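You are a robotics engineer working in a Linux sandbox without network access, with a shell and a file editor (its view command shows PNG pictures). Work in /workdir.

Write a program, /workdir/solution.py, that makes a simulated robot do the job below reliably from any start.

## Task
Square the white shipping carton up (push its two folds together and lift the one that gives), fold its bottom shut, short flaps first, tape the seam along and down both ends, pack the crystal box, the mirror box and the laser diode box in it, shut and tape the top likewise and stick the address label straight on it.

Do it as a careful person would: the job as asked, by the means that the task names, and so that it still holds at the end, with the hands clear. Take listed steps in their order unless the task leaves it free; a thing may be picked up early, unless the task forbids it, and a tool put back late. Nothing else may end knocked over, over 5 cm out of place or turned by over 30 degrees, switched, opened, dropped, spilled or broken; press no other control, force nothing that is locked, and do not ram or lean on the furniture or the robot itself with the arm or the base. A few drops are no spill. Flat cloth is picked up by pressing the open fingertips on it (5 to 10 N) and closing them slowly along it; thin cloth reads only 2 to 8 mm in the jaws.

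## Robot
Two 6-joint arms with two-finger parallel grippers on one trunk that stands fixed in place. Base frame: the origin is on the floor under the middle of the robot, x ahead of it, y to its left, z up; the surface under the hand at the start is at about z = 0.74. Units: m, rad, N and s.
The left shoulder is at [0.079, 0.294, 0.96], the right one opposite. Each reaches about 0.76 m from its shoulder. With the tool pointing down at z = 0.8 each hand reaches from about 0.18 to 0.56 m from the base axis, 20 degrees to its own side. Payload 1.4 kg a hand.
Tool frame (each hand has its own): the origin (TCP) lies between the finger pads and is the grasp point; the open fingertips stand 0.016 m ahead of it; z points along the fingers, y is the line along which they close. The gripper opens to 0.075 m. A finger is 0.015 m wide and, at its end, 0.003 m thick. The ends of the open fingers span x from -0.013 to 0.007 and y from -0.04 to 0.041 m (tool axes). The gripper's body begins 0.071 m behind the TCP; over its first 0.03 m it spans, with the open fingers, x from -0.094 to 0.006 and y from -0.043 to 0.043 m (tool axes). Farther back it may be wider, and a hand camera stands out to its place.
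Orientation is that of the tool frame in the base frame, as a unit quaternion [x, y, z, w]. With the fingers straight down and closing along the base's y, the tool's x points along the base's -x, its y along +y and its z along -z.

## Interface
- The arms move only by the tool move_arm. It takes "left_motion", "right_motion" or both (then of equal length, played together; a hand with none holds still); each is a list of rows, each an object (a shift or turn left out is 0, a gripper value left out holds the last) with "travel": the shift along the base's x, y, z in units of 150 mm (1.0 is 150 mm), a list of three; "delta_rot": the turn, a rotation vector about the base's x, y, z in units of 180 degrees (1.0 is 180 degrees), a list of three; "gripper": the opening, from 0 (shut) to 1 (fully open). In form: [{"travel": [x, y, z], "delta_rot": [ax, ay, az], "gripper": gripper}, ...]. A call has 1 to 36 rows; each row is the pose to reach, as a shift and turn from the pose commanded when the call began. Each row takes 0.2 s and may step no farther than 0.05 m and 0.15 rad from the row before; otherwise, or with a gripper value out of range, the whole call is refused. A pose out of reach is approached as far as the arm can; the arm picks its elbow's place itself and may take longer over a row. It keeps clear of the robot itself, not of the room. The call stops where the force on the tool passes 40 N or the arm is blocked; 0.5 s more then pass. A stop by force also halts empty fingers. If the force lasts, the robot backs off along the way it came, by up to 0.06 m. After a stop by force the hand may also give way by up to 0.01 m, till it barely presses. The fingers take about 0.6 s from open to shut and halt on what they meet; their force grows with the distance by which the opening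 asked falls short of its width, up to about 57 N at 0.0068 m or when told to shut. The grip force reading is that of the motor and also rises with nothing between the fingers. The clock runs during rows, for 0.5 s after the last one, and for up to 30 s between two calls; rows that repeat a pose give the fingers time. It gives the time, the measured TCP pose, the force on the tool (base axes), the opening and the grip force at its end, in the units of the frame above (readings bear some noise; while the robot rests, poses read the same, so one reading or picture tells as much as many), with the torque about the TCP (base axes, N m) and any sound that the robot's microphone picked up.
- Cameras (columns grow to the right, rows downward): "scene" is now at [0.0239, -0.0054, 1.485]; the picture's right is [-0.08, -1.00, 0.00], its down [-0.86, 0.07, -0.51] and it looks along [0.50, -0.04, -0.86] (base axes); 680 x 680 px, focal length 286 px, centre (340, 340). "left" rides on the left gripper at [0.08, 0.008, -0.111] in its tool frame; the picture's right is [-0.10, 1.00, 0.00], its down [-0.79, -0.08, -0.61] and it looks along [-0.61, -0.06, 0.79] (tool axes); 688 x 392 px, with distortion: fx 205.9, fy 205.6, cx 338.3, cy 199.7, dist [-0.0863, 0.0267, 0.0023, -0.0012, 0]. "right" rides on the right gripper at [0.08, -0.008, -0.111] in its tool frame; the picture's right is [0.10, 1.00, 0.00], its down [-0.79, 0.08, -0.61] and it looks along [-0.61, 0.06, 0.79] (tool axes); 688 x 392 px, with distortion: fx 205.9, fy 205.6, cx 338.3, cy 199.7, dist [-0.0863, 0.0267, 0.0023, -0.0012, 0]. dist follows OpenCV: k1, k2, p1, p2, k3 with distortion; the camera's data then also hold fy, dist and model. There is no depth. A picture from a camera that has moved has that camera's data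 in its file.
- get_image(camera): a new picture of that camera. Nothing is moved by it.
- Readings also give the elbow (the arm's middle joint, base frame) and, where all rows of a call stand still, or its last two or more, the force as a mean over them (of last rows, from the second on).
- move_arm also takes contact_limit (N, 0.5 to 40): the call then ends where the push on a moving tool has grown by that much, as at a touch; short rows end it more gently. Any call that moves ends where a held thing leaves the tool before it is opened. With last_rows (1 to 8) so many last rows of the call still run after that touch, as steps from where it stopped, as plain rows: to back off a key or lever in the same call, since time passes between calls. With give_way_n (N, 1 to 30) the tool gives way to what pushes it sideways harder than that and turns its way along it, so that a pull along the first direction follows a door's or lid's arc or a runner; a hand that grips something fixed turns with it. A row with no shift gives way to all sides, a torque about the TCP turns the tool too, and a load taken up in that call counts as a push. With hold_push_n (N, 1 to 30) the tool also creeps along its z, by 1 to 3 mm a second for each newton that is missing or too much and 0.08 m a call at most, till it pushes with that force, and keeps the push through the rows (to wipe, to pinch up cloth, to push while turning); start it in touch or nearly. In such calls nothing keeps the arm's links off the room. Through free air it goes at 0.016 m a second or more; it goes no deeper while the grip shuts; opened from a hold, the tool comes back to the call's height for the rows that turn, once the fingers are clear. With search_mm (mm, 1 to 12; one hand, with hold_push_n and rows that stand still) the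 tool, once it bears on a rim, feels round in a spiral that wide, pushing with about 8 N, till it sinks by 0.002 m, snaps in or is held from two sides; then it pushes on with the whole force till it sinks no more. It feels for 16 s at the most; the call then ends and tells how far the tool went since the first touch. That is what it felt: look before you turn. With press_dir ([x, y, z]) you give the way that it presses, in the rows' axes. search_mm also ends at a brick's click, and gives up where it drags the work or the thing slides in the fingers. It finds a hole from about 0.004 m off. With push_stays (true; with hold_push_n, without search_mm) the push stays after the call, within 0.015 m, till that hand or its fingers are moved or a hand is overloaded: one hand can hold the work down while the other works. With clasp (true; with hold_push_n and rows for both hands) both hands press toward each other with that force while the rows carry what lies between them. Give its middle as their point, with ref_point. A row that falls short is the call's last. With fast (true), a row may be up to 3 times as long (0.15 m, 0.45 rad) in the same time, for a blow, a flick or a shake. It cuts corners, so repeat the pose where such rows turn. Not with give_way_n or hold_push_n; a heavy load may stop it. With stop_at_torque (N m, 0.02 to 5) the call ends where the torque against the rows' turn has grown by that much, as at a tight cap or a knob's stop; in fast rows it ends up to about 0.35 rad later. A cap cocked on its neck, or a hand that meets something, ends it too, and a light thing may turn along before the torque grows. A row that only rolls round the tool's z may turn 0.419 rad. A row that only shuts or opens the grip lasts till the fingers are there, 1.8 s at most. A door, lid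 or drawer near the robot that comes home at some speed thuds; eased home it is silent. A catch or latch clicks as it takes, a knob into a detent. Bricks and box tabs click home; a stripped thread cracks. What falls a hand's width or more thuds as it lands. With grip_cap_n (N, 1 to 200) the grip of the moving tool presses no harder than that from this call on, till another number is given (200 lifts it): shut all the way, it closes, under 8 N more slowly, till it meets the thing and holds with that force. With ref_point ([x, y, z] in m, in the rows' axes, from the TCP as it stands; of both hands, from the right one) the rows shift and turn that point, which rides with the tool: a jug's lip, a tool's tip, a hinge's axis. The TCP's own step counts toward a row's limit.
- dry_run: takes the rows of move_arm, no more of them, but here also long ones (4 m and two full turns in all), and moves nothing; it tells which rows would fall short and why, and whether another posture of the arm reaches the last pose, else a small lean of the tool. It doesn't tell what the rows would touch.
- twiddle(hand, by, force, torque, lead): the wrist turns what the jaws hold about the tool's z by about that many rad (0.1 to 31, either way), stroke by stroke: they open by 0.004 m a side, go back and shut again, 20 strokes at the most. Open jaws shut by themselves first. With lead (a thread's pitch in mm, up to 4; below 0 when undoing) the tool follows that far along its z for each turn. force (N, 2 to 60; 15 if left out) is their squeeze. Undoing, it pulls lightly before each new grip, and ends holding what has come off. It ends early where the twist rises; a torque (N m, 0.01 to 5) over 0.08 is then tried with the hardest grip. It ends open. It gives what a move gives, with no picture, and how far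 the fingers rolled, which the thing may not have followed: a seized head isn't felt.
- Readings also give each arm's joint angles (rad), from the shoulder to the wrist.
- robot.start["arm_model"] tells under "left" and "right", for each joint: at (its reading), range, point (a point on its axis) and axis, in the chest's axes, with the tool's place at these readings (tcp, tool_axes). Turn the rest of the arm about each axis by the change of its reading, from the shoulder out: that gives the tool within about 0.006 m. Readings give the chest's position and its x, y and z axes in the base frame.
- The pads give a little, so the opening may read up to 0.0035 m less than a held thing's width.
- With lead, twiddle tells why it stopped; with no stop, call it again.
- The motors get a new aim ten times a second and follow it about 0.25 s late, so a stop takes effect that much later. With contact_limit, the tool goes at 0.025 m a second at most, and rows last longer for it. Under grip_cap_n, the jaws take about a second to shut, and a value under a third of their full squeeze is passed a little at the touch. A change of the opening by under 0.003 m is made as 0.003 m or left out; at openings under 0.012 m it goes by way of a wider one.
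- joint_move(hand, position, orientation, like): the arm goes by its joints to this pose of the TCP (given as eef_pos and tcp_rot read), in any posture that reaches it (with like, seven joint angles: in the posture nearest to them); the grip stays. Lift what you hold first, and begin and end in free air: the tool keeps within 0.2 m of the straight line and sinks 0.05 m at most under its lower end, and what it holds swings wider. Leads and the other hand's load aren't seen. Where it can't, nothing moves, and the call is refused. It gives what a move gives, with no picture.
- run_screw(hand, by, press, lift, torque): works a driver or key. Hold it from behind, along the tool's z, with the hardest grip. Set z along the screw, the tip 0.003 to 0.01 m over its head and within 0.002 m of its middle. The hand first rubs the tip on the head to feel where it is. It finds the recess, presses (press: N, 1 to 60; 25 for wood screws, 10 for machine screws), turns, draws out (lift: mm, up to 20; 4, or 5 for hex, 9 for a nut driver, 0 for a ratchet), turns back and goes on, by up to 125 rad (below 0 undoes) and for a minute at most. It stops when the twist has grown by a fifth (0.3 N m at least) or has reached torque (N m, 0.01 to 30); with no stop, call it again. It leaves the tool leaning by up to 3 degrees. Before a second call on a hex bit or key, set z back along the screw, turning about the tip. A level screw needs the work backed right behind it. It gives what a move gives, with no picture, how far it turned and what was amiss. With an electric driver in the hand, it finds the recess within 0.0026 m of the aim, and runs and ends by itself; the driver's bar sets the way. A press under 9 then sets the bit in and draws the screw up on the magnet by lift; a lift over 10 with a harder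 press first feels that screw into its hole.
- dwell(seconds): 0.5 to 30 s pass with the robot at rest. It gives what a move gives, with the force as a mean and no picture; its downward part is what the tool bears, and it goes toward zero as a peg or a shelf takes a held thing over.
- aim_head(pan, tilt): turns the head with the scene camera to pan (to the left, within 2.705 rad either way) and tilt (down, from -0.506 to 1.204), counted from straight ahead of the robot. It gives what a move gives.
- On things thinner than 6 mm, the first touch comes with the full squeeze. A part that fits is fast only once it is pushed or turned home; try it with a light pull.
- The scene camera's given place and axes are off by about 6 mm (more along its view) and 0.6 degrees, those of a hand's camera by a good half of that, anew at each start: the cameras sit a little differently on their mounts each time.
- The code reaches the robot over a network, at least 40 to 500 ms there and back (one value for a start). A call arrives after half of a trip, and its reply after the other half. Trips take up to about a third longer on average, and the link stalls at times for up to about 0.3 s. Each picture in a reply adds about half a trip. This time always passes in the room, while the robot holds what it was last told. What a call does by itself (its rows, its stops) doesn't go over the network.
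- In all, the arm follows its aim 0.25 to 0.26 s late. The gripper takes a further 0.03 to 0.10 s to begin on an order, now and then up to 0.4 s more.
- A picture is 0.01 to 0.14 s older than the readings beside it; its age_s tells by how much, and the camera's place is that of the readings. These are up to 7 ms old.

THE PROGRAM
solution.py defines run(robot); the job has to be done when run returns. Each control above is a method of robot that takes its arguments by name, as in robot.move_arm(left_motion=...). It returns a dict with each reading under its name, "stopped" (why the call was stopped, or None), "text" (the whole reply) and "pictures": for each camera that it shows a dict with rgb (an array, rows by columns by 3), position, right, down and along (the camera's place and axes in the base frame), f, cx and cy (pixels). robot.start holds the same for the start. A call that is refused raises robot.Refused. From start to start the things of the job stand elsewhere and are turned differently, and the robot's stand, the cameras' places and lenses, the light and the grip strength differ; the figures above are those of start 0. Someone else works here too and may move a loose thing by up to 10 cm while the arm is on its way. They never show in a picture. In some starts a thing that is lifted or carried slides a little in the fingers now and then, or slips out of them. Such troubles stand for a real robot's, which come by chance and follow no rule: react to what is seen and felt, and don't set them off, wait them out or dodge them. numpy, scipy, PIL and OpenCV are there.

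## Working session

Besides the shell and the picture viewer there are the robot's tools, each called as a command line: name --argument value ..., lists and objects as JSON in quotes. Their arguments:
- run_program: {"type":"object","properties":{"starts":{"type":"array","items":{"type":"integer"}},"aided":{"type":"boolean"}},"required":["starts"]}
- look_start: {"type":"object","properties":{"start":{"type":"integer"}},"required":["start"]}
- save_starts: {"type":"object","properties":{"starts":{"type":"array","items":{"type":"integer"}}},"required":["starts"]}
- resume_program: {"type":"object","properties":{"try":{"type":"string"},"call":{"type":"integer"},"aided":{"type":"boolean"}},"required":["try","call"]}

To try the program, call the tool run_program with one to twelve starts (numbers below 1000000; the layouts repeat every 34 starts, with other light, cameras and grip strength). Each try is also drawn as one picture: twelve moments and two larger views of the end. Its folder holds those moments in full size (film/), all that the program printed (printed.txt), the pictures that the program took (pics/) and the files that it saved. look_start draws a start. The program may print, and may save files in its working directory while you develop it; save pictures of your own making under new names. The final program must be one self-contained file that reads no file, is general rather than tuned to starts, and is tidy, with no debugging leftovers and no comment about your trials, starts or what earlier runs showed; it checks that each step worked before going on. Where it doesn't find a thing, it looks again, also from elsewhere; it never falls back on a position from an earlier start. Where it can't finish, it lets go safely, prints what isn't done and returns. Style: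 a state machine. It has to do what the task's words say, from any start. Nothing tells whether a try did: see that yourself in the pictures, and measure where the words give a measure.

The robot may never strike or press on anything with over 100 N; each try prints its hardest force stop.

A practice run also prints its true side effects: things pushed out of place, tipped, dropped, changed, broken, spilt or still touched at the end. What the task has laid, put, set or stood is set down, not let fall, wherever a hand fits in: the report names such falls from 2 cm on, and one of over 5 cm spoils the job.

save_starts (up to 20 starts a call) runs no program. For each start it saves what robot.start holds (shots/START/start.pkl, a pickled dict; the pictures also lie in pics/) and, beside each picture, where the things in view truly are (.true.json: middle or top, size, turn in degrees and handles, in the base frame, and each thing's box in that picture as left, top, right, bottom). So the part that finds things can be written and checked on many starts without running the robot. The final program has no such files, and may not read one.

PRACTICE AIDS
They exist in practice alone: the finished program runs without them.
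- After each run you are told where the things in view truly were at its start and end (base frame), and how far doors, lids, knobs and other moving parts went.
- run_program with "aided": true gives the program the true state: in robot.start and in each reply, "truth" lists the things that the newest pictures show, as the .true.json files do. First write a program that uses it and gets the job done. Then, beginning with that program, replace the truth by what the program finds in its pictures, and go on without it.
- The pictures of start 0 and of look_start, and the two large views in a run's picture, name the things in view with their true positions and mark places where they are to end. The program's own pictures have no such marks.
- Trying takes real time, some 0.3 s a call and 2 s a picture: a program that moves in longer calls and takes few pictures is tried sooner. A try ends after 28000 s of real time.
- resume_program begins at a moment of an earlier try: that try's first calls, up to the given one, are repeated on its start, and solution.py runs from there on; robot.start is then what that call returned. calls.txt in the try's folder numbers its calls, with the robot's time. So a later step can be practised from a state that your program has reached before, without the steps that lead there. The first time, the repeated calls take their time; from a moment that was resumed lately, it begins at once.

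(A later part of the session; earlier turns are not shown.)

View /workdir/pics/a.png

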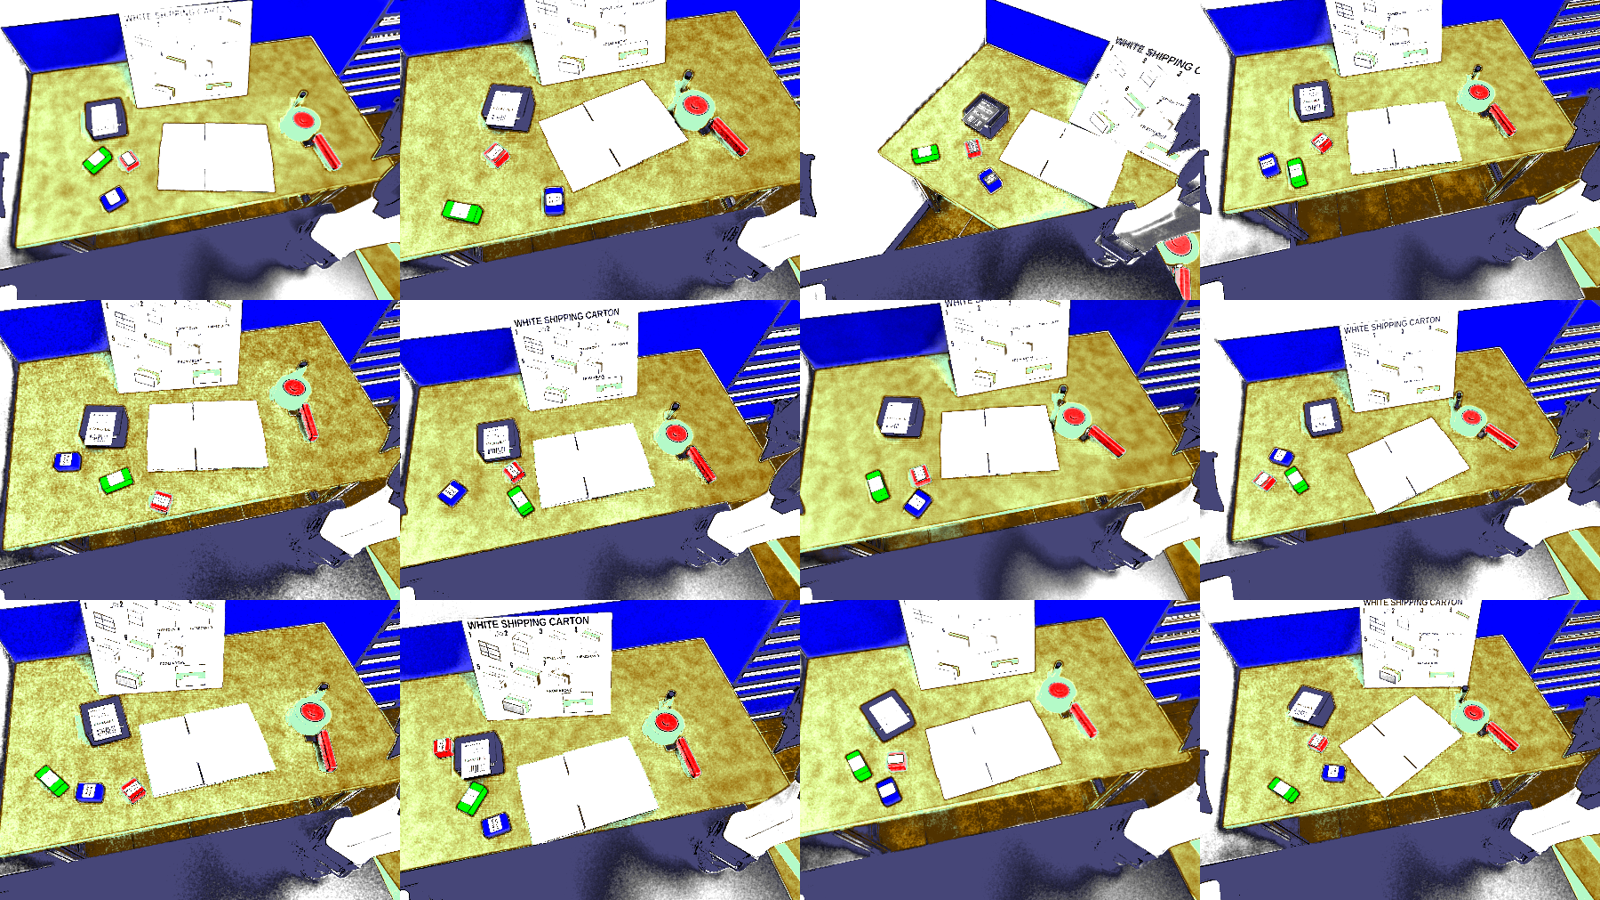

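```bash
cd /workdir; ls; ls src dev; wc src/*; cat src/00_base.py src/10_kin.py
```

```text
__pycache__
dev
pics
runs
shots
solution.py
src
start0
tab.py
dev:
aid.py
cal1.py
cal2.py
cam.py
cm.py
core.py
dv.py
e1.py
e10.py
e11.py
e12.py
e13.py
e14.py
e15.py
e16.py
e17.py
e18.py
e19.py
e2.py
e20.py
e21.py
e3.py
e4.py
e5.py
e6.py
e7.py
e8.py
e9.py
flip.py
gun.py
k.py
mk.sh
mkr.sh
r1.py
s1.py
s2.py
sheet.py
tables.pkl
tables.py
tp.py
vt.py
zl.py

src:
00_base.py
10_kin.py
20_arms.py
30_view.py
40_things.py
   77   258  1986 src/00_base.py
   79   546  3316 src/10_kin.py
  145   936  7314 src/20_arms.py
  191  1313 10354 src/30_view.py
  107   700  5325 src/40_things.py
  599  3753 28295 total
"""Sets up a shipping carton, packs three boxes in it, tapes it shut and labels it, with two arms.

Lengths are in metres and angles in degrees, except joint angles (rad). The carton's own frame has
x across the seam (away from the robot), y along the seam (to the left) and z up.
"""
import cv2
import numpy as np
from scipy.optimize import least_squares
from scipy.spatial.transform import Rotation

X, Y, Z = np.eye(3)
TABLE = .74


def unit(v):
    return np.asarray(v, float) / np.linalg.norm(v)


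def cap(v, most):
    return v * min(1., most / max(np.linalg.norm(v), 1e-9))


def wrap(angle, period=360.):
    return (angle + period / 2) % period - period / 2


def sin(angle):
    return np.sin(np.radians(angle))


def cos(angle):
    return np.cos(np.radians(angle))


def turn(rotvec):
    return Rotation.from_rotvec(rotvec).as_matrix()


def rotvec(R):
    return Rotation.from_matrix(R).as_rotvec()


def rot(axis, angle):
    return turn(unit(axis) * np.radians(angle))


def heading(v):
    return np.degrees(np.arctan2(v[1], v[0]))


def ori(yaw=0., pitch=0., roll=0.):
    """A tool orientation: the fingers point down, tipped by pitch toward the heading yaw, and rolled."""
    return rot(Z, yaw) @ rot(Y, 180 - pitch) @ rot(Z, roll)


class Frame:
    """A place on or over the table with a heading; calling it turns local coordinates into base ones."""

    def __init__(self, x, y, yaw, z=TABLE):
        self.p, self.yaw, self.R = np.array([x, y, z], float), float(yaw), rot(Z, yaw)

    def __call__(self, x, y=None, z=0.):
        return self.p + np.asarray(x if y is None else [x, y, z], float) @ self.R.T

    def local(self, points):
        return (np.asarray(points) - self.p) @ self.R

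    def raised(self, height):
        return Frame(*self.p[:2], self.yaw, self.p[2] + height)

    def off(self, other):
        return np.linalg.norm((self.p - other.p)[:2])

    @property
    def pose(self):
        return np.array([self.p[0], self.p[1], self.yaw])


# ---------------------------------------------------------------- the arms' geometry

HANDS = ('left', 'right')
SIDE = {'left': 1., 'right': -1.}
OTHER = {'left': 'right', 'right': 'left'}
LIMITS = np.array([[-2.5, 2.5], [-1.536, 2.059], [.464, 3.054], [-1.536, 1.536], [-1.536, 1.536], [-2.059, 2.059]])
STIFFNESS = np.array([80., 80., 80., 6.3, 6.3, 6.3])
UPPER_ARM, FOREARM, WRIST, ELBOW_SET = .264, .25224, .074, .24018
STRETCH = .513
WRIST_TO_TCP = np.array([.044, 0, .1662])
OPEN = .075


def shoulder(hand):
    return np.array([.06, .3 * SIDE[hand], .96])


def joints(hand, p, R):
    """The six joint angles for a tool pose. Where it is too far, the elbow reads less than straight."""
    w = p - R @ WRIST_TO_TCP - shoulder(hand)
    swing = np.arctan2(w[1], w[0])
    c, s = np.cos(swing), np.sin(swing)
    A = np.array([[c, s, 0], [-s, c, 0], [0, 0, 1]]) @ R
    dip = np.arctan2(-A[2, 2], A[0, 2])
    u, v = np.hypot(w[0], w[1]) - .02 - WRIST * np.cos(dip), w[2] + WRIST * np.sin(dip)
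    far = np.hypot(u, v)
    d = np.clip(far, .03, STRETCH)
    lift = np.pi / 2 - np.arctan2(v, u) - np.arccos((UPPER_ARM ** 2 + d * d - FOREARM ** 2) / (2 * UPPER_ARM * d))
    bend = np.pi - np.arccos((UPPER_ARM ** 2 + FOREARM ** 2 - d * d) / (2 * UPPER_ARM * FOREARM)) + ELBOW_SET
    under = np.array([-np.sin(dip), 0, -np.cos(dip)])
    return np.array([swing, lift, bend - 10 * max(far - STRETCH, 0), dip - lift - bend + np.pi / 2,
                     np.arcsin(np.clip(A[1, 2], -1, 1)), np.arctan2(-under @ A[:, 1], under @ A[:, 0])])


def tool_pose(hand, q):
    """The tool pose at these joint angles."""
    swing, lift, bend, pitch, yaw, roll = q
    dip, fore = pitch + lift + bend - np.pi / 2, lift + bend - ELBOW_SET
    u = .02 + UPPER_ARM * np.sin(lift) + FOREARM * np.sin(fore) + WRIST * np.cos(dip)
    v = UPPER_ARM * np.cos(lift) + FOREARM * np.cos(fore) - WRIST * np.sin(dip)
    A = turn(swing * Z)
    R = A @ turn((np.pi / 2 + dip) * Y) @ turn(-yaw * X) @ turn(roll * Z)
    return shoulder(hand) + A @ [u, 0, v] + R @ WRIST_TO_TCP, R


def margin(hand, p, R, *_):
    """How far (rad) the joint nearest to its limit stays from it; negative where the pose is out of reach."""
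    q = joints(hand, p, R)
    return min((q - LIMITS[:, 0]).min(), (LIMITS[:, 1] - q).min())


def easiest(hand, paths, enough=.12):
    """The first of the paths that the arm can follow with ease, or else the one that comes nearest to that."""
    best = None
    for path in paths:
        room = min(margin(hand, *way) for way in path)
        if room > enough:
            return path
        if best is None or room > best[0]:
            best = room, path
    return best[1]


def sag(hand, p, R, loads):
    """How far the soft joints give at a pose under loads, each a (point, force on the tool)."""
    q = joints(hand, p, R)
    p, R = tool_pose(hand, q)
    torque = np.zeros(6)
    for i, nudge in enumerate(1e-4 * np.eye(6)):
        p1, R1 = tool_pose(hand, q + nudge)
        torque[i] = sum((p1 + R1 @ R.T @ (point - p) - point) @ force for point, force in loads) / 1e-4
    return torque / STIFFNESS


def at(point, R, local=(0, 0, 0), grip=None):
    """The waypoint that brings a point of the tool to a place."""
    return np.asarray(point, float) - R @ np.asarray(local, float), R, grip
```

```bash
cd /workdir; cat src/20_arms.py src/30_view.py
```

```text
class Failed(Exception):
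    """A step did not work out."""


class Arms:
    """Moves the arms through waypoints (position, orientation, opening); None keeps a value.

    The joints are soft, so each arm is aimed beyond its waypoint by a lead, which takes up loads.
    """

    def __init__(self, robot):
        self.robot, self.last = robot, robot.start
        self.aim = {h: self.pose(h) for h in HANDS}
        self.goal = dict(self.aim)
        self.lead = {h: np.zeros(6) for h in HANDS}
        self.grip = {h: None for h in HANDS}
        self.heard = ''

    def pose(self, hand):
        return np.array(self.last[hand + '_eef_pos']), Rotation.from_quat(self.last[hand + '_tcp_rot']).as_matrix()

    def point(self, hand, local):
        p, R = self.pose(hand)
        return p + R @ local

    def gap(self, hand):
        return self.last[hand + '_finger_gap']

    def push(self, hand, local=(0, 0, 0)):
        """The force that a point of the tool exerts, judged by how far the joints stay behind their aim."""
        p, R = self.pose(hand)
        behind = joints(hand, *self.aim[hand]) - joints(hand, p, R)
        per_newton = np.column_stack([sag(hand, p, R, [(p + R @ local, axis)]) for axis in (X, Y, Z)])
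        weight = np.sqrt(STIFFNESS)
        return np.linalg.lstsq(per_newton * weight[:, None], behind * weight, rcond=None)[0]

    def rest(self, seconds):
        self.last = self.robot.dwell(seconds=seconds)

    def move(self, speed=.035, spin=.12, hold=0, by_joints=False, lead=None, squeeze=None, **paths):
        """Plays the paths of one or both hands together, waypoint by waypoint. The speeds are per row of 0.2 s.

        lead gives a hand's new lead, reached at the first waypoint; a hand that isn't named in it has none.
        """
        rows = {h: [] for h in paths}
        for i in range(max(map(len, paths.values()))):
            legs = {h: self._leg(h, path[i] if i < len(path) else (), (lead or {}).get(h, np.zeros(6)), by_joints)
                    for h, path in paths.items()}
            count = max(self._count(leg, speed, spin) for leg, _ in legs.values())
            for h, (leg, grip) in legs.items():
                rows[h] += [(*leg(k / count), grip) for k in range(1, count + 1)]
        for h in rows:
            rows[h] += [rows[h][-1]] * hold
        self._send(rows, {} if squeeze is None else {'grip_cap_n': squeeze})

    def _leg(self, hand, way, lead, by_joints):
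        """The aim as a function of the progress toward a waypoint, and the opening to ask for on the way."""
        (p0, R0), lead0 = self.goal[hand], self.lead[hand]
        p, R, grip = (tuple(way) + (None,) * 3)[:3]
        p, R = p0 if p is None else np.asarray(p, float), R0 if R is None else R
        q0, q1, twist = joints(hand, p0, R0), joints(hand, p, R), rotvec(R @ R0.T)

        def leg(t):
            q = q0 + t * (q1 - q0) if by_joints else joints(hand, p0 + t * (p - p0), turn(t * twist) @ R0)
            return tool_pose(hand, np.clip(q + lead0 + t * (lead - lead0), LIMITS[:, 0] + .015, LIMITS[:, 1] - .015))

        self.goal[hand], self.lead[hand] = (p, R), lead
        self.grip[hand] = self.grip[hand] if grip is None else grip
        return leg, self.grip[hand]

    @staticmethod
    def _count(leg, speed, spin):
        poses = [leg(t) for t in np.linspace(0, 1, 7)]
        return int(1 + sum(max(np.linalg.norm(b[0] - a[0]) / speed, np.linalg.norm(rotvec(b[1] @ a[1].T)) / spin)
                           for a, b in zip(poses, poses[1:])))

    def _send(self, rows, options):
        """Sends the rows in as many calls as it takes, with steps put in where one would be too long."""
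        rows, interrupted = list(zip(*([(h, *row) for row in hand_rows] for h, hand_rows in rows.items()))), 0
        self.heard = ''
        while rows:
            now, call, sent = dict(self.aim), {}, 0
            for _ in range(36):
                if sent == len(rows):
                    break
                steps = [(p - now[h][0], rotvec(R @ now[h][1].T)) for h, p, R, _ in rows[sent]]
                parts = int(1 + max(max(np.linalg.norm(s) / .049, np.linalg.norm(t) / .147) for s, t in steps))
                for (h, _, _, grip), (shift, twist) in zip(rows[sent], steps):
                    now[h] = now[h][0] + shift / parts, turn(twist / parts) @ now[h][1]
                    row = {'travel': ((now[h][0] - self.aim[h][0]) / .15).tolist(),
                           'delta_rot': (rotvec(now[h][1] @ self.aim[h][1].T) / np.pi).tolist()}
                    call.setdefault(h + '_motion', []).append(row if grip is None else {**row, 'gripper': grip / OPEN})
                sent += parts == 1
            self.last = self.robot.move_arm(**call, **options)
            self.heard += str(self.last.get('heard', ''))
            stop = self.last['stopped'] or ' '.join(k for k in self.last if 'out of reach' in k)
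            if not stop:
                self.aim, rows = now, rows[sent:]
                continue
            moved = [h for h, *_ in rows[0]]
            self.aim.update({h: self.pose(h) for h in moved})
            if 'held thing' in stop and interrupted < 2:
                rows = rows[min(range(sent or 1), key=lambda i: sum(
                    np.linalg.norm(p - self.aim[h][0]) for h, p, _, _ in rows[i])):]
                interrupted += 1
                continue
            self.slacken(*moved)
            raise Failed(f'the arm was stopped ({stop})')

    def slacken(self, *hands):
        """Takes where the hands are as their waypoints, so that the next move eases off from there."""
        for h in hands:
            self.goal[h] = self.pose(h)
            self.lead[h] = joints(h, *self.aim[h]) - joints(h, *self.goal[h])

    def track(self, most=12., again=0, speed=.015, spin=.08, **paths):
        """Follows the paths against resistance, adding to the lead what each waypoint is missed by.

        No hand is led to push with more than about `most` newtons.
        """
        for i in range(max(map(len, paths.values())) + again):
            lead = {}
            for h in paths:
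                lead[h] = self.lead[h]
                if i:
                    lead[h] = lead[h] + .8 * (joints(h, *self.goal[h]) - joints(h, *self.pose(h)))
                    lead[h] = np.clip(lead[h] * min(1., most / max(np.linalg.norm(self.push(h)), 1e-6)), -.3, .3)
            self.move(speed, spin, lead=lead, **{h: [path[min(i, len(path) - 1)]] for h, path in paths.items()})

    def shift(self, speed=.03, **shifts):
        """Moves hands from where they are by the given shifts, one after the other, and drops their leads."""
        self.slacken(*shifts)
        self.move(speed, **{h: [(self.goal[h][0] + s,) for s in np.reshape(shift, (-1, 3))] for h, shift in shifts.items()})

    def fingers(self, hand, grip, squeeze=None):
        self.move(hold=2, lead={hand: self.lead[hand]}, squeeze=squeeze, **{hand: [(None, None, grip)]})

    def resync(self):
        """At rest in free air the hands are where they are aimed; this clears what a stop has left over."""
        for h in HANDS:
            p, R = self.pose(h)
            if np.linalg.norm(p - self.aim[h][0]) > .007 or np.linalg.norm(rotvec(R @ self.aim[h][1].T)) > .03:
                self.aim[h] = self.goal[h] = p, R


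# ---------------------------------------------------------------- seeing

def ramp(value, low, high):
    return np.clip((value - low) / (high - low), 0, 1)


def sample(image, uv):
    flat = np.asarray(uv, np.float32).reshape(-1, np.shape(uv)[-2], 2)
    out = cv2.remap(image, flat[..., 0], flat[..., 1], cv2.INTER_LINEAR, borderMode=cv2.BORDER_CONSTANT)
    return out.reshape(np.shape(uv)[:-1] + image.shape[2:])


def block(x, y, z):
    """The corners of a box with the given ranges; a single number is a half width."""
    x, y = ((-v, v) if np.isscalar(v) else v for v in (x, y))
    return np.array([[a, b, c] for a in x for b in y for c in z], float)


def disc(x, y, radius, heights):
    return np.array([[x + radius * cos(a), y + radius * sin(a), z] for a in range(0, 360, 20) for z in heights])


class Part:
    """A convex part of a thing, told by the colours inside and outside its outline.

    Where the outline runs inside the hull of `hidden`, something may cover it, and it isn't used.
    """

    def __init__(self, corners, inside, outside, hidden=None):
        self.corners, self.inside, self.outside, self.hidden = corners, inside, outside, hidden


class View:
    """A picture with its camera; mount is the camera's shift and turn from where it is said to be."""

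    def __init__(self, shot, mount=np.zeros(6)):
        self.shot, self.rgb = shot, np.asarray(shot['rgb'], np.float32)
        self.focal = np.array([shot['f'], shot.get('fy', shot['f'])], float)
        self.centre = np.array([shot['cx'], shot['cy']], float) - .5
        self.dist = np.array(shot.get('dist', np.zeros(5)), float)
        self.colours = {}
        self.remount(mount)

    def remount(self, mount):
        R = Rotation.from_matrix(np.column_stack([self.shot[k] for k in ('right', 'down', 'along')])).as_matrix()
        self.p, self.R = np.array(self.shot['position']) + R @ mount[:3], R @ turn(mount[3:])
        return self

    def px(self, points):
        c = (np.asarray(points) - self.p) @ self.R
        xy = c[..., :2] / np.maximum(c[..., 2:], 1e-3)
        if self.dist.any():
            k1, k2, p1, p2, k3 = self.dist
            x, y = xy[..., 0], xy[..., 1]
            r2 = x * x + y * y
            k = 1 + r2 * (k1 + r2 * (k2 + r2 * k3))
            xy = np.stack([x * k + 2 * p1 * x * y + p2 * (r2 + 2 * x * x), y * k + p1 * (r2 + 2 * y * y) + 2 * p2 * x * y], -1)
        return xy * self.focal + self.centre

    def ground(self, uv, z):
        """The points at height z that are seen at these pixels."""
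        K = np.array([[self.focal[0], 0, self.centre[0]], [0, self.focal[1], self.centre[1]], [0, 0, 1]])
        xy = cv2.undistortPoints(np.asarray(uv, float).reshape(-1, 1, 2), K, self.dist).reshape(-1, 2)
        rays = np.column_stack([xy, np.ones(len(xy))]) @ self.R.T
        return self.p + rays * ((z - self.p[2]) / rays[:, 2:])

    def sort_colours(self, white, wood):
        """Makes a map from 0 to 1 for each colour that matters, given how the card and the table look."""
        r, g, b = np.moveaxis((self.rgb + 4) / (white + 4), 2, 0)
        wr, wg, wb = (wood + 4) / (white + 4)
        pale = np.log(b / r / (wb / wr)) / np.log(wr / wb)
        tint = np.log(g / r) - (1 - np.clip(pale, -1, 1)) * np.log(wg / wr)
        neutral = ramp(pale, .35, .65) * ramp(pale, 1.6, 1.35) * ramp(abs(tint), .25, .15)
        self.colours = {
            'white': neutral * ramp(g, .42, .54),
            'dark': ramp(pale, .4, .65) * ramp(np.maximum(np.maximum(r, g), b), .5, .38) * ramp(abs(tint), .35, .2),
            'wood': ramp(pale, .6, .35) * ramp(abs(tint), .3, .2) * ramp(r / wr, .3, .45),
            'bare': ramp(abs(pale), .3, .2) * ramp(abs(tint), .12, .07) * ramp(r / wr, .55, .68),
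            'tape': ramp(pale, .2, -.15) * ramp(g / r, .35, .45) * ramp(r, .25, .35),
            'red': ramp(g / r, .56, .42) * ramp(b / g, .5, .7) * ramp(r, .15, .25),
            'green': ramp(g / np.maximum(r, b), 1.15, 1.4),
            'blue': ramp(b / np.maximum(r, g), 1.2, 1.5) * ramp(b, .2, .3),
            'any': np.ones_like(r)}
        self.colours.update({'not ' + k: 1 - v for k, v in self.colours.items()})
        self.colours = {k: v.astype(np.float32) for k, v in self.colours.items()}
        return self

    def share(self, colour, points):
        """How much of the points, given in the base frame, shows this colour."""
        return float(sample(self.colours[colour], self.px(points)).mean())

    def outline(self, part, place, spacing=4.):
        """Points on the part's outline, in its own frame, and the outward directions in the picture."""
        uv = self.px(place(part.corners))
        hull = cv2.convexHull(uv.astype(np.float32), returnPoints=False)[:, 0]
        ends = np.roll(hull, -1)
        along = np.concatenate([[0], np.cumsum(np.linalg.norm(uv[ends] - uv[hull], axis=1))])
        stations = np.linspace(0, along[-1], int(np.clip(along[-1] / spacing, 24, 140)), endpoint=False) + .3
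        edge = np.searchsorted(along, stations) - 1
        t = ((stations - along[edge]) / np.diff(along)[edge])[:, None]
        a, b = part.corners[hull[edge]], part.corners[ends[edge]]
        points = a + t * (b - a)
        here = self.px(place(points))
        normals = (self.px(place(points + .01 * (b - a))) - here)[:, ::-1] * [1, -1]
        normals /= np.linalg.norm(normals, axis=1)[:, None]
        normals *= np.sign(((here - uv.mean(0)) * normals).sum(1))[:, None]
        if part.hidden is not None:
            cover = cv2.convexHull(self.px(place(part.hidden)).astype(np.float32))
            free = [cv2.pointPolygonTest(cover, tuple(map(float, q)), False) < 0 for q in here + 1.5 * normals]
            points, normals = points[free], normals[free]
        return points, normals

    def edges(self, part, uv, normals, reach):
        """For each outline point, the part's edge within reach along the normal, and whether there is one."""
        steps = np.arange(-reach - 2.5, reach + 2.51, .5)
        lines = uv[:, None] + steps[None, :, None] * normals[:, None]
        across = normals[:, None, ::-1] * [1, -1]
        rgb = sum(sample(self.rgb, lines + k * across) for k in (-1, 0, 1)) / 3
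        strength = np.linalg.norm(rgb[:, 7:-3] - rgb[:, 3:-7], axis=2)
        if self.colours:
            inside, outside = sample(self.colours[part.inside], lines), sample(self.colours[part.outside], lines)
            fitting = np.maximum(inside[:, :-10], inside[:, 2:-8]) * np.maximum(outside[:, 10:], outside[:, 8:-2])
        else:
            fitting = np.ones_like(strength)
        steps, best = steps[5:-5], (strength * fitting).argmax(1)
        peak = np.take_along_axis(strength, best[:, None], 1)
        weight = np.maximum(strength - .6 * peak, 0) * (abs(steps - steps[best][:, None]) < 1.6)
        offset = (weight * steps).sum(1) / (weight.sum(1) + 1e-9)
        found = (peak[:, 0] > 12) & (fitting[np.arange(len(best)), best] > .4) & (abs(offset) < reach - .4)
        return uv + offset[:, None] * normals, found

    def fit(self, parts, place, guess, spread, reaches=(6, 4, 2.5)):
        """Refines the numbers for which place(numbers) lays the parts' outlines on their edges.

        Gives the numbers and the share of the outlines that was found.
        """
        values, spread, share = np.array(guess, float), np.array(spread, float), 0.
        for reach in reaches:
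            seen, total = [], 0
            for part in parts:
                points, normals = self.outline(part, place(values))
                if len(points):
                    marks, found = self.edges(part, self.px(place(values)(points)), normals, reach)
                    seen.append(np.column_stack([points, normals, marks])[found])
                total += len(points)
            if sum(map(len, seen)) < 6:
                return values, 0.
            seen = np.concatenate(seen)

            def misses(v):
                points = place(v)(seen[:, :3])
                return np.append(((self.px(points) - seen[:, 5:]) * seen[:, 3:5]).sum(1), .3 * (v - guess) / spread)

            result = least_squares(misses, values, loss='cauchy', f_scale=reach / 5, x_scale=spread, max_nfev=25)
            values, share = result.x, np.sum(abs(result.fun[:len(seen)]) < 1.2) / total
        return values, share

    def locate(self, parts, near, radius, turns, step=.008, gap=3.):
        """Finds a thing that stands within radius of a place, turned by one of the angles from it.

        Gives its frame and the share of its outline that was found.
        """
        grid = np.arange(-radius, radius + 1e-9, step)
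        shifts = np.array([[x, y, 0] for x in grid for y in grid if np.hypot(x, y) <= radius + step])
        soft = {k: cv2.blur(self.colours[k], (3, 3)) for part in parts for k in (part.inside, part.outside)}
        candidates = []
        for angle in turns:
            frame, score = Frame(*near.p[:2], near.yaw + angle), np.zeros(len(shifts))
            for part in parts:
                points, normals = self.outline(part, frame, 9.)
                if len(points):
                    uv = self.px(frame(points) + shifts[:, None])
                    score += (sample(soft[part.inside], uv - gap * normals) * sample(soft[part.outside], uv + gap * normals)).sum(1)
            candidates.append((score.max(), frame.pose + shifts[score.argmax()]))
        candidates.sort(key=lambda c: -c[0])
        pose, share = max((self.fit(parts, lambda v: Frame(*v), guess, [.03, .03, 15]) for _, guess in candidates[:3]),
                          key=lambda fitted: fitted[1])
        return Frame(*pose), share

    def patches(self, colour, z, least_area):
        """The middles, at height z, of the patches of a colour that lie within the arms' range, largest first."""
        count, _, stats, middles = cv2.connectedComponentsWithStats((self.colours[colour] > .5).astype(np.uint8))
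        found = []
        for size, middle in zip(stats[1:, cv2.CC_STAT_AREA], middles[1:]):
            point = self.ground(middle, z)[0]
            area = size * ((point - self.p) @ self.R[:, 2]) ** 2 / self.focal.prod()
            if area > least_area and min(np.linalg.norm((point - shoulder(h))[:2]) for h in HANDS) < .75:
                found.append((area, point))
        return sorted(found, key=lambda patch: -patch[0])
```

```bash
cd /workdir; cat src/40_things.py dev/vt.py dev/cal2.py
```

```text
# ---------------------------------------------------------------- the things

PLATFORM = block((-.072, .154), .4047, (.893,))
LONG, WIDE, WALL, FLAP = .1115, .078, .051, .075
BOXES = {'mirror box': ('red', (.05, .05, .035)), 'laser diode box': ('blue', (.065, .045, .03)),
         'crystal box': ('green', (.085, .04, .035))}
FLAT_HALF = np.array([.126, .183])
FLAT = [Part(block(*FLAT_HALF, (.003, .01)), 'white', 'wood')]
GUN = [Part(block((-.06, .065), .011, (.013, .045)), 'red', 'not red'),
       Part(disc(.131, .0275, .035, (.058,)), 'red', 'not red')]
LABEL_HALF, LABEL_HEIGHT = np.array([.057, .038]), .075
FEEDER = [Part(block(*LABEL_HALF, (LABEL_HEIGHT,)), 'white', 'not white'),
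          Part(block((-.033, .085), .06, (0, .074)), 'dark', 'wood', block(*LABEL_HALF + .005, (LABEL_HEIGHT,)))]


def box_parts(name):
    colour, (length, width, height) = BOXES[name]
    return [Part(block(length / 2, width / 2, (0, height)), colour, 'not ' + colour)]


def lying_parts(bottom_shut):
    return [Part(block((-WALL - FLAP, WALL + .003 if bottom_shut else WALL + FLAP), LONG, (0, 2 * WIDE - .002)), 'white', 'wood')]


def standing_parts(rim, flaps):
    """The carton with its upper hinges at height rim; its upper flaps are 'up', 'shut' or 'loose'."""
    body, whole = block(WIDE, LONG, (0, rim)), block(WIDE, LONG, (0, rim + FLAP))
    return [Part(whole if flaps == 'up' else body, 'white', 'wood', whole if flaps == 'loose' else None)]


class Eyes:
    """Finds the things in the scene camera's pictures, which are first trued on the robot's own platform."""

    def __init__(self, robot):
        self.robot, self.mount, self.white, self.wood = robot, np.zeros(6), None, None

    def look(self, camera='scene'):
        shot = self.robot.get_image(camera=camera)['pictures'][camera]
        view = View(shot, self.mount) if camera == 'scene' else View(shot)
        return view if self.white is None else view.sort_colours(self.white, self.wood)

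    def calibrate(self):
        """Trues the camera and learns the colours of the card and the table; gives the picture it took."""
        self.white, self.mount = None, np.zeros(6)
        view = self.look()
        said_p, said_R = view.p, view.R

        def seen_from(mount):
            return lambda points: said_p + (points - said_p - said_R @ mount[:3]) @ said_R @ turn(mount[3:]) @ said_R.T

        self.mount, share = view.fit([Part(PLATFORM, 'any', 'any')], seen_from, np.zeros(6),
                                     [.006, .006, .012, .01, .01, .01], (12, 6, 3, 2.5))
        if share < .45:
            self.mount = np.zeros(6)
        view.remount(self.mount)
        spots = np.array([[x, y, TABLE] for x in np.arange(.3, .58, .01) for y in np.arange(-.45, .3, .01)])
        rgb = sample(view.rgb, view.px(spots))
        r, g, b = rgb.T + 1
        wood = rgb[(b < .6 * r) & (g > .55 * r) & (g < .88 * r)]
        white = rgb[(b > .66 * r) & (b < 1.1 * r) & (g > np.median(wood[:, 1]))] if len(wood) else []
        if min(len(wood), len(white)) < 20:
            raise Failed('the table with the carton is not in view')
        self.white, self.wood = np.median(white, axis=0), np.median(wood, axis=0)
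        return view.sort_colours(self.white, self.wood)


def find_flat(view):
    """The flat carton's middle, its x across the flaps and its y toward the upper layer's short panel."""
    found = [view.locate(FLAT, Frame(*point[:2], 0), .06, range(0, 180, 6), .012, 4.)
             for _, point in view.patches('white', TABLE, .02)[:4]]
    if not found or max(share for _, share in found) < .6:
        found.append(view.locate(FLAT, Frame(.42, -.15, 0), .25, range(0, 180, 6), .012, 4.))
    frame, share = max(found, key=lambda f: f[1])
    if share < .35:
        return None
    slit = []
    for side in (1, -1):
        strip = [[x, side * y, .01] for y in np.arange(.018, .052, .002) for x in np.r_[-.115:-.06:.006, .06:.115:.006]]
        grey = sample(view.rgb, view.px(frame(strip)))[:, 1].reshape(17, -1).mean(1)
        slit.append(np.median(grey) - grey.min())
    return Frame(*frame.p[:2], wrap(frame.yaw + (0 if slit[0] > slit[1] else 180)))


def find_box(view, name):
    colour, (length, width, height) = BOXES[name]
    found = [view.locate(box_parts(name), Frame(*point[:2], 0), .03, range(0, 180, 10), .004, 1.5)
             for area, point in view.patches(colour, TABLE + .7 * height, 2e-4) if area < 2 * length * width][:5]
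    frame, share = max(found, key=lambda f: f[1], default=(None, 0))
    return frame if share > .5 else None


def find_gun(view):
    """The middle of the tape gun's handle, with x toward its head."""
    found = [view.locate(GUN, Frame(*point[:2], 0), .05, range(0, 360, 8), .007, 2.)
             for _, point in view.patches('red', TABLE + .04, .0012)[:3]]
    frame, share = max(found, key=lambda f: f[1], default=(None, 0))
    return frame if share > .45 else None


def find_label(view):
    """The label on its feeder, with x from its free end into the feeder."""
    found = [view.locate(FEEDER, Frame(*point[:2], 0), .03, range(0, 360, 8), .005, 2.)
             for area, point in view.patches('white', TABLE + LABEL_HEIGHT, .002) if area < .015][:5]
    frame, share = max(found, key=lambda f: f[1], default=(None, 0))
    return frame if share > .45 else None

import glob,pickle,time,sys
for f in sorted(glob.glob('/workdir/src/[0-4]*.py')): exec(open(f).read())
from PIL import Image
class R:
    def __init__(s,p): s.p=p
    def get_image(s,camera): return {'pictures':{camera:s.p}}
def cmp(F,x,y,a,per=360): return 'None' if F is None else f'{(F.p[0]-x)*1e3:3.0f} {(F.p[1]-y)*1e3:3.0f} {wrap(F.yaw-a,per):4.1f}'
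def test(pic,T,tag):
    t0=time.time(); e=Eyes(R(pic)); v=e.calibrate(); o=[tag]
    if 'white shipping carton' in T:
        t=T['white shipping carton']; F=Frame(*t['centre'][:2],t['yaw']+90); o.append('C '+cmp(find_flat(v),*F(0,-.0735)[:2],F.yaw))
    for n in BOXES:
        if n in T: o.append(n[0]+' '+cmp(find_box(v,n),*T[n]['centre'][:2],T[n]['yaw']+90,90 if 'mirr' in n else 180))
    if 'red tape gun' in T: t=T['red tape gun']; o.append('G '+cmp(find_gun(v),*(np.array(t['centre'])-rot(Z,t['yaw'])@[.0938,.0174,0])[:2],t['yaw']))
    else: o.append('G '+cmp(find_gun(v),0,0,0))
    if 'address label' in T: t=T['address label']; o.append('L '+cmp(find_label(v),*t['centre'][:2],t['yaw']+90))
    print(' | '.join(o),f'{time.time()-t0:.1f}s'); return v
if __name__=='__main__':
    W=Image.new('RGB',(1600,900))
    for i in range(12):
        D=pickle.load(open(f'/workdir/runs/054_start{i}/shots.pkl','rb')); v=test(D[0]['pic'],{t['name']:t for d in D for t in d['truth']},str(i))
        c=v.colours; im=sum(c[k][...,None]*np.array(col) for k,col in dict(white=(255,255,255),dark=(70,70,120),wood=(80,50,0),bare=(70,50,0),red=(255,0,0),green=(0,255,0),blue=(0,0,255),tape=(100,200,200)).items())
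        W.paste(Image.fromarray(im.clip(0,255).astype('uint8')).crop((130,150,580,487)).resize((400,300)),((i%4)*400,(i//4)*300))
    W.save('/workdir/pics/a.png')
exec(open('/workdir/src/00_base.py').read())
import pickle
class View:
    def __init__(s,shot,mount=np.zeros(6)):
        s.rgb=np.asarray(shot['rgb'],np.float32); s.shot=shot
        R=Rotation.from_matrix(np.column_stack([shot['right'],shot['down'],shot['along']])).as_matrix()
        s.p=np.array(shot['position'])+R@mount[:3]; s.R=R@turn(mount[3:]); s.f=np.array([shot['f'],shot.get('fy',shot['f'])]); s.c=np.array([shot['cx'],shot['cy']])-.5
    def px(s,P):
        c=(P-s.p)@s.R; return c[...,:2]/c[...,2:]*s.f+s.c
def sample(im,uv):
    uv=uv.astype(np.float32); return cv2.remap(im,uv[...,0],uv[...,1],cv2.INTER_LINEAR,borderMode=cv2.BORDER_REPLICATE)
def poly(C,n):
    return np.concatenate([a+(b-a)*np.linspace(.04,.96,k)[:,None] for a,b,k in zip(C,np.roll(C,-1,0),n)]),np.concatenate([np.tile(b-a,(k,1)) for a,b,k in zip(C,np.roll(C,-1,0),n)])
def plat(d): return poly(np.array([[d[0],d[2],d[4]],[d[1],d[2],d[4]],[d[1],d[3],d[4]],[d[0],d[3],d[4]]]),[20,60,20,60])
def find(v,P,T,R):
    uv=v.px(P); t=v.px(P+1e-3*T)-uv; t/=np.linalg.norm(t,axis=1)[:,None]; n=t[:,::-1]*[1,-1]
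    s=np.arange(-R-1,R+1.01,.25); pr=sum(sample(v.rgb,uv[:,None]+s[None,:,None]*n[:,None]+k*t[:,None]) for k in (-1,0,1))/3
    g=np.linalg.norm(pr[:,8:]-pr[:,:-8],axis=2); s=s[4:-4]; k=g.argmax(1); m=g.max(1)
    w=np.clip(g-.6*m[:,None],0,None)*(abs(s[None]-s[k][:,None])<1.5); o=(w*s).sum(1)/(w.sum(1)+1e-9)
    return uv+o[:,None]*n,n,(m>12)&(abs(o)<R-.3)
S=[pickle.load(open(f'runs/054_start{i}/shots.pkl','rb')) for i in range(12)]
def cart(D,e):
    t=[t for d in D for t in d['truth'] if t['name']=='white shipping carton'][0]; F=Frame(*t['centre'][:2],t['yaw']+90)
    return poly(F(np.array([[e[0],e[2],.008],[e[1],e[2],.006],[e[1],e[3],.008],[e[0],e[3],.008]])),[20,25,20,25])
M=np.zeros((12,6)); d=np.array([.155,-.073,.405,-.405,.893]); e=np.array([.127,-.127,.112,-.26])
for R in (12,6,3,2.5):
    obs=[[find(View(D[0]['pic'],m),*mod,R) for mod in (plat(d),cart(D,e))] for D,m in zip(S,M)]
    def res(x):
        M=x[:72].reshape(12,6); r=[]
        for D,m,o in zip(S,M,obs):
            v=View({**D[0]['pic'],'rgb':0},m)
            for mod,(q,n,ok),w in zip((plat(x[72:77]),cart(D,x[77:])),o,(1,.4)): r.append(w*((v.px(mod[0])-q)*n).sum(1)[ok])
            r.append(m/[.006,.006,.012,.01,.01,.01]*.3)
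        return np.concatenate(r)
    x=least_squares(res,np.r_[M.ravel(),d,e],loss='cauchy',f_scale=.3,x_scale=.01,max_nfev=15).x; M=x[:72].reshape(12,6); d=x[72:77]; e=x[77:]
    print(R,d.round(4),e.round(4),np.median(abs(res(x))))
print(np.c_[M[:,:3]*1e3,np.degrees(M[:,3:])].round(2)); print(M.mean(0))
for D,m0 in zip(S,M):
    m=np.zeros(6)
    for R in (12,6,3,2.5):
        q,n,ok=find(View(D[0]['pic'],m),*plat(d),R)
        m=least_squares(lambda m:np.r_[((View({**D[0]['pic'],'rgb':0},m).px(plat(d)[0])-q)*n).sum(1)[ok],m/[.006,.006,.012,.01,.01,.01]*.3],m,loss='cauchy',f_scale=.3,x_scale=.01).x
    o=[]
    for mm in (np.zeros(6),m):
        v=View(D[0]['pic'],mm); P=np.array([[.4,-.1,.92],[.5,.25,.76],[.4,-.5,.77]]); uv=View(D[0]['pic'],m0).px(P); r=np.c_[(uv-v.c)/v.f,np.ones(3)]@v.R.T
        o.append(((v.p+r*((P[:,2]-v.p[2])/r[:,2])[:,None]-P)[:,:2]*1e3).round(1).tolist())
    print(ok.sum(),o)
```

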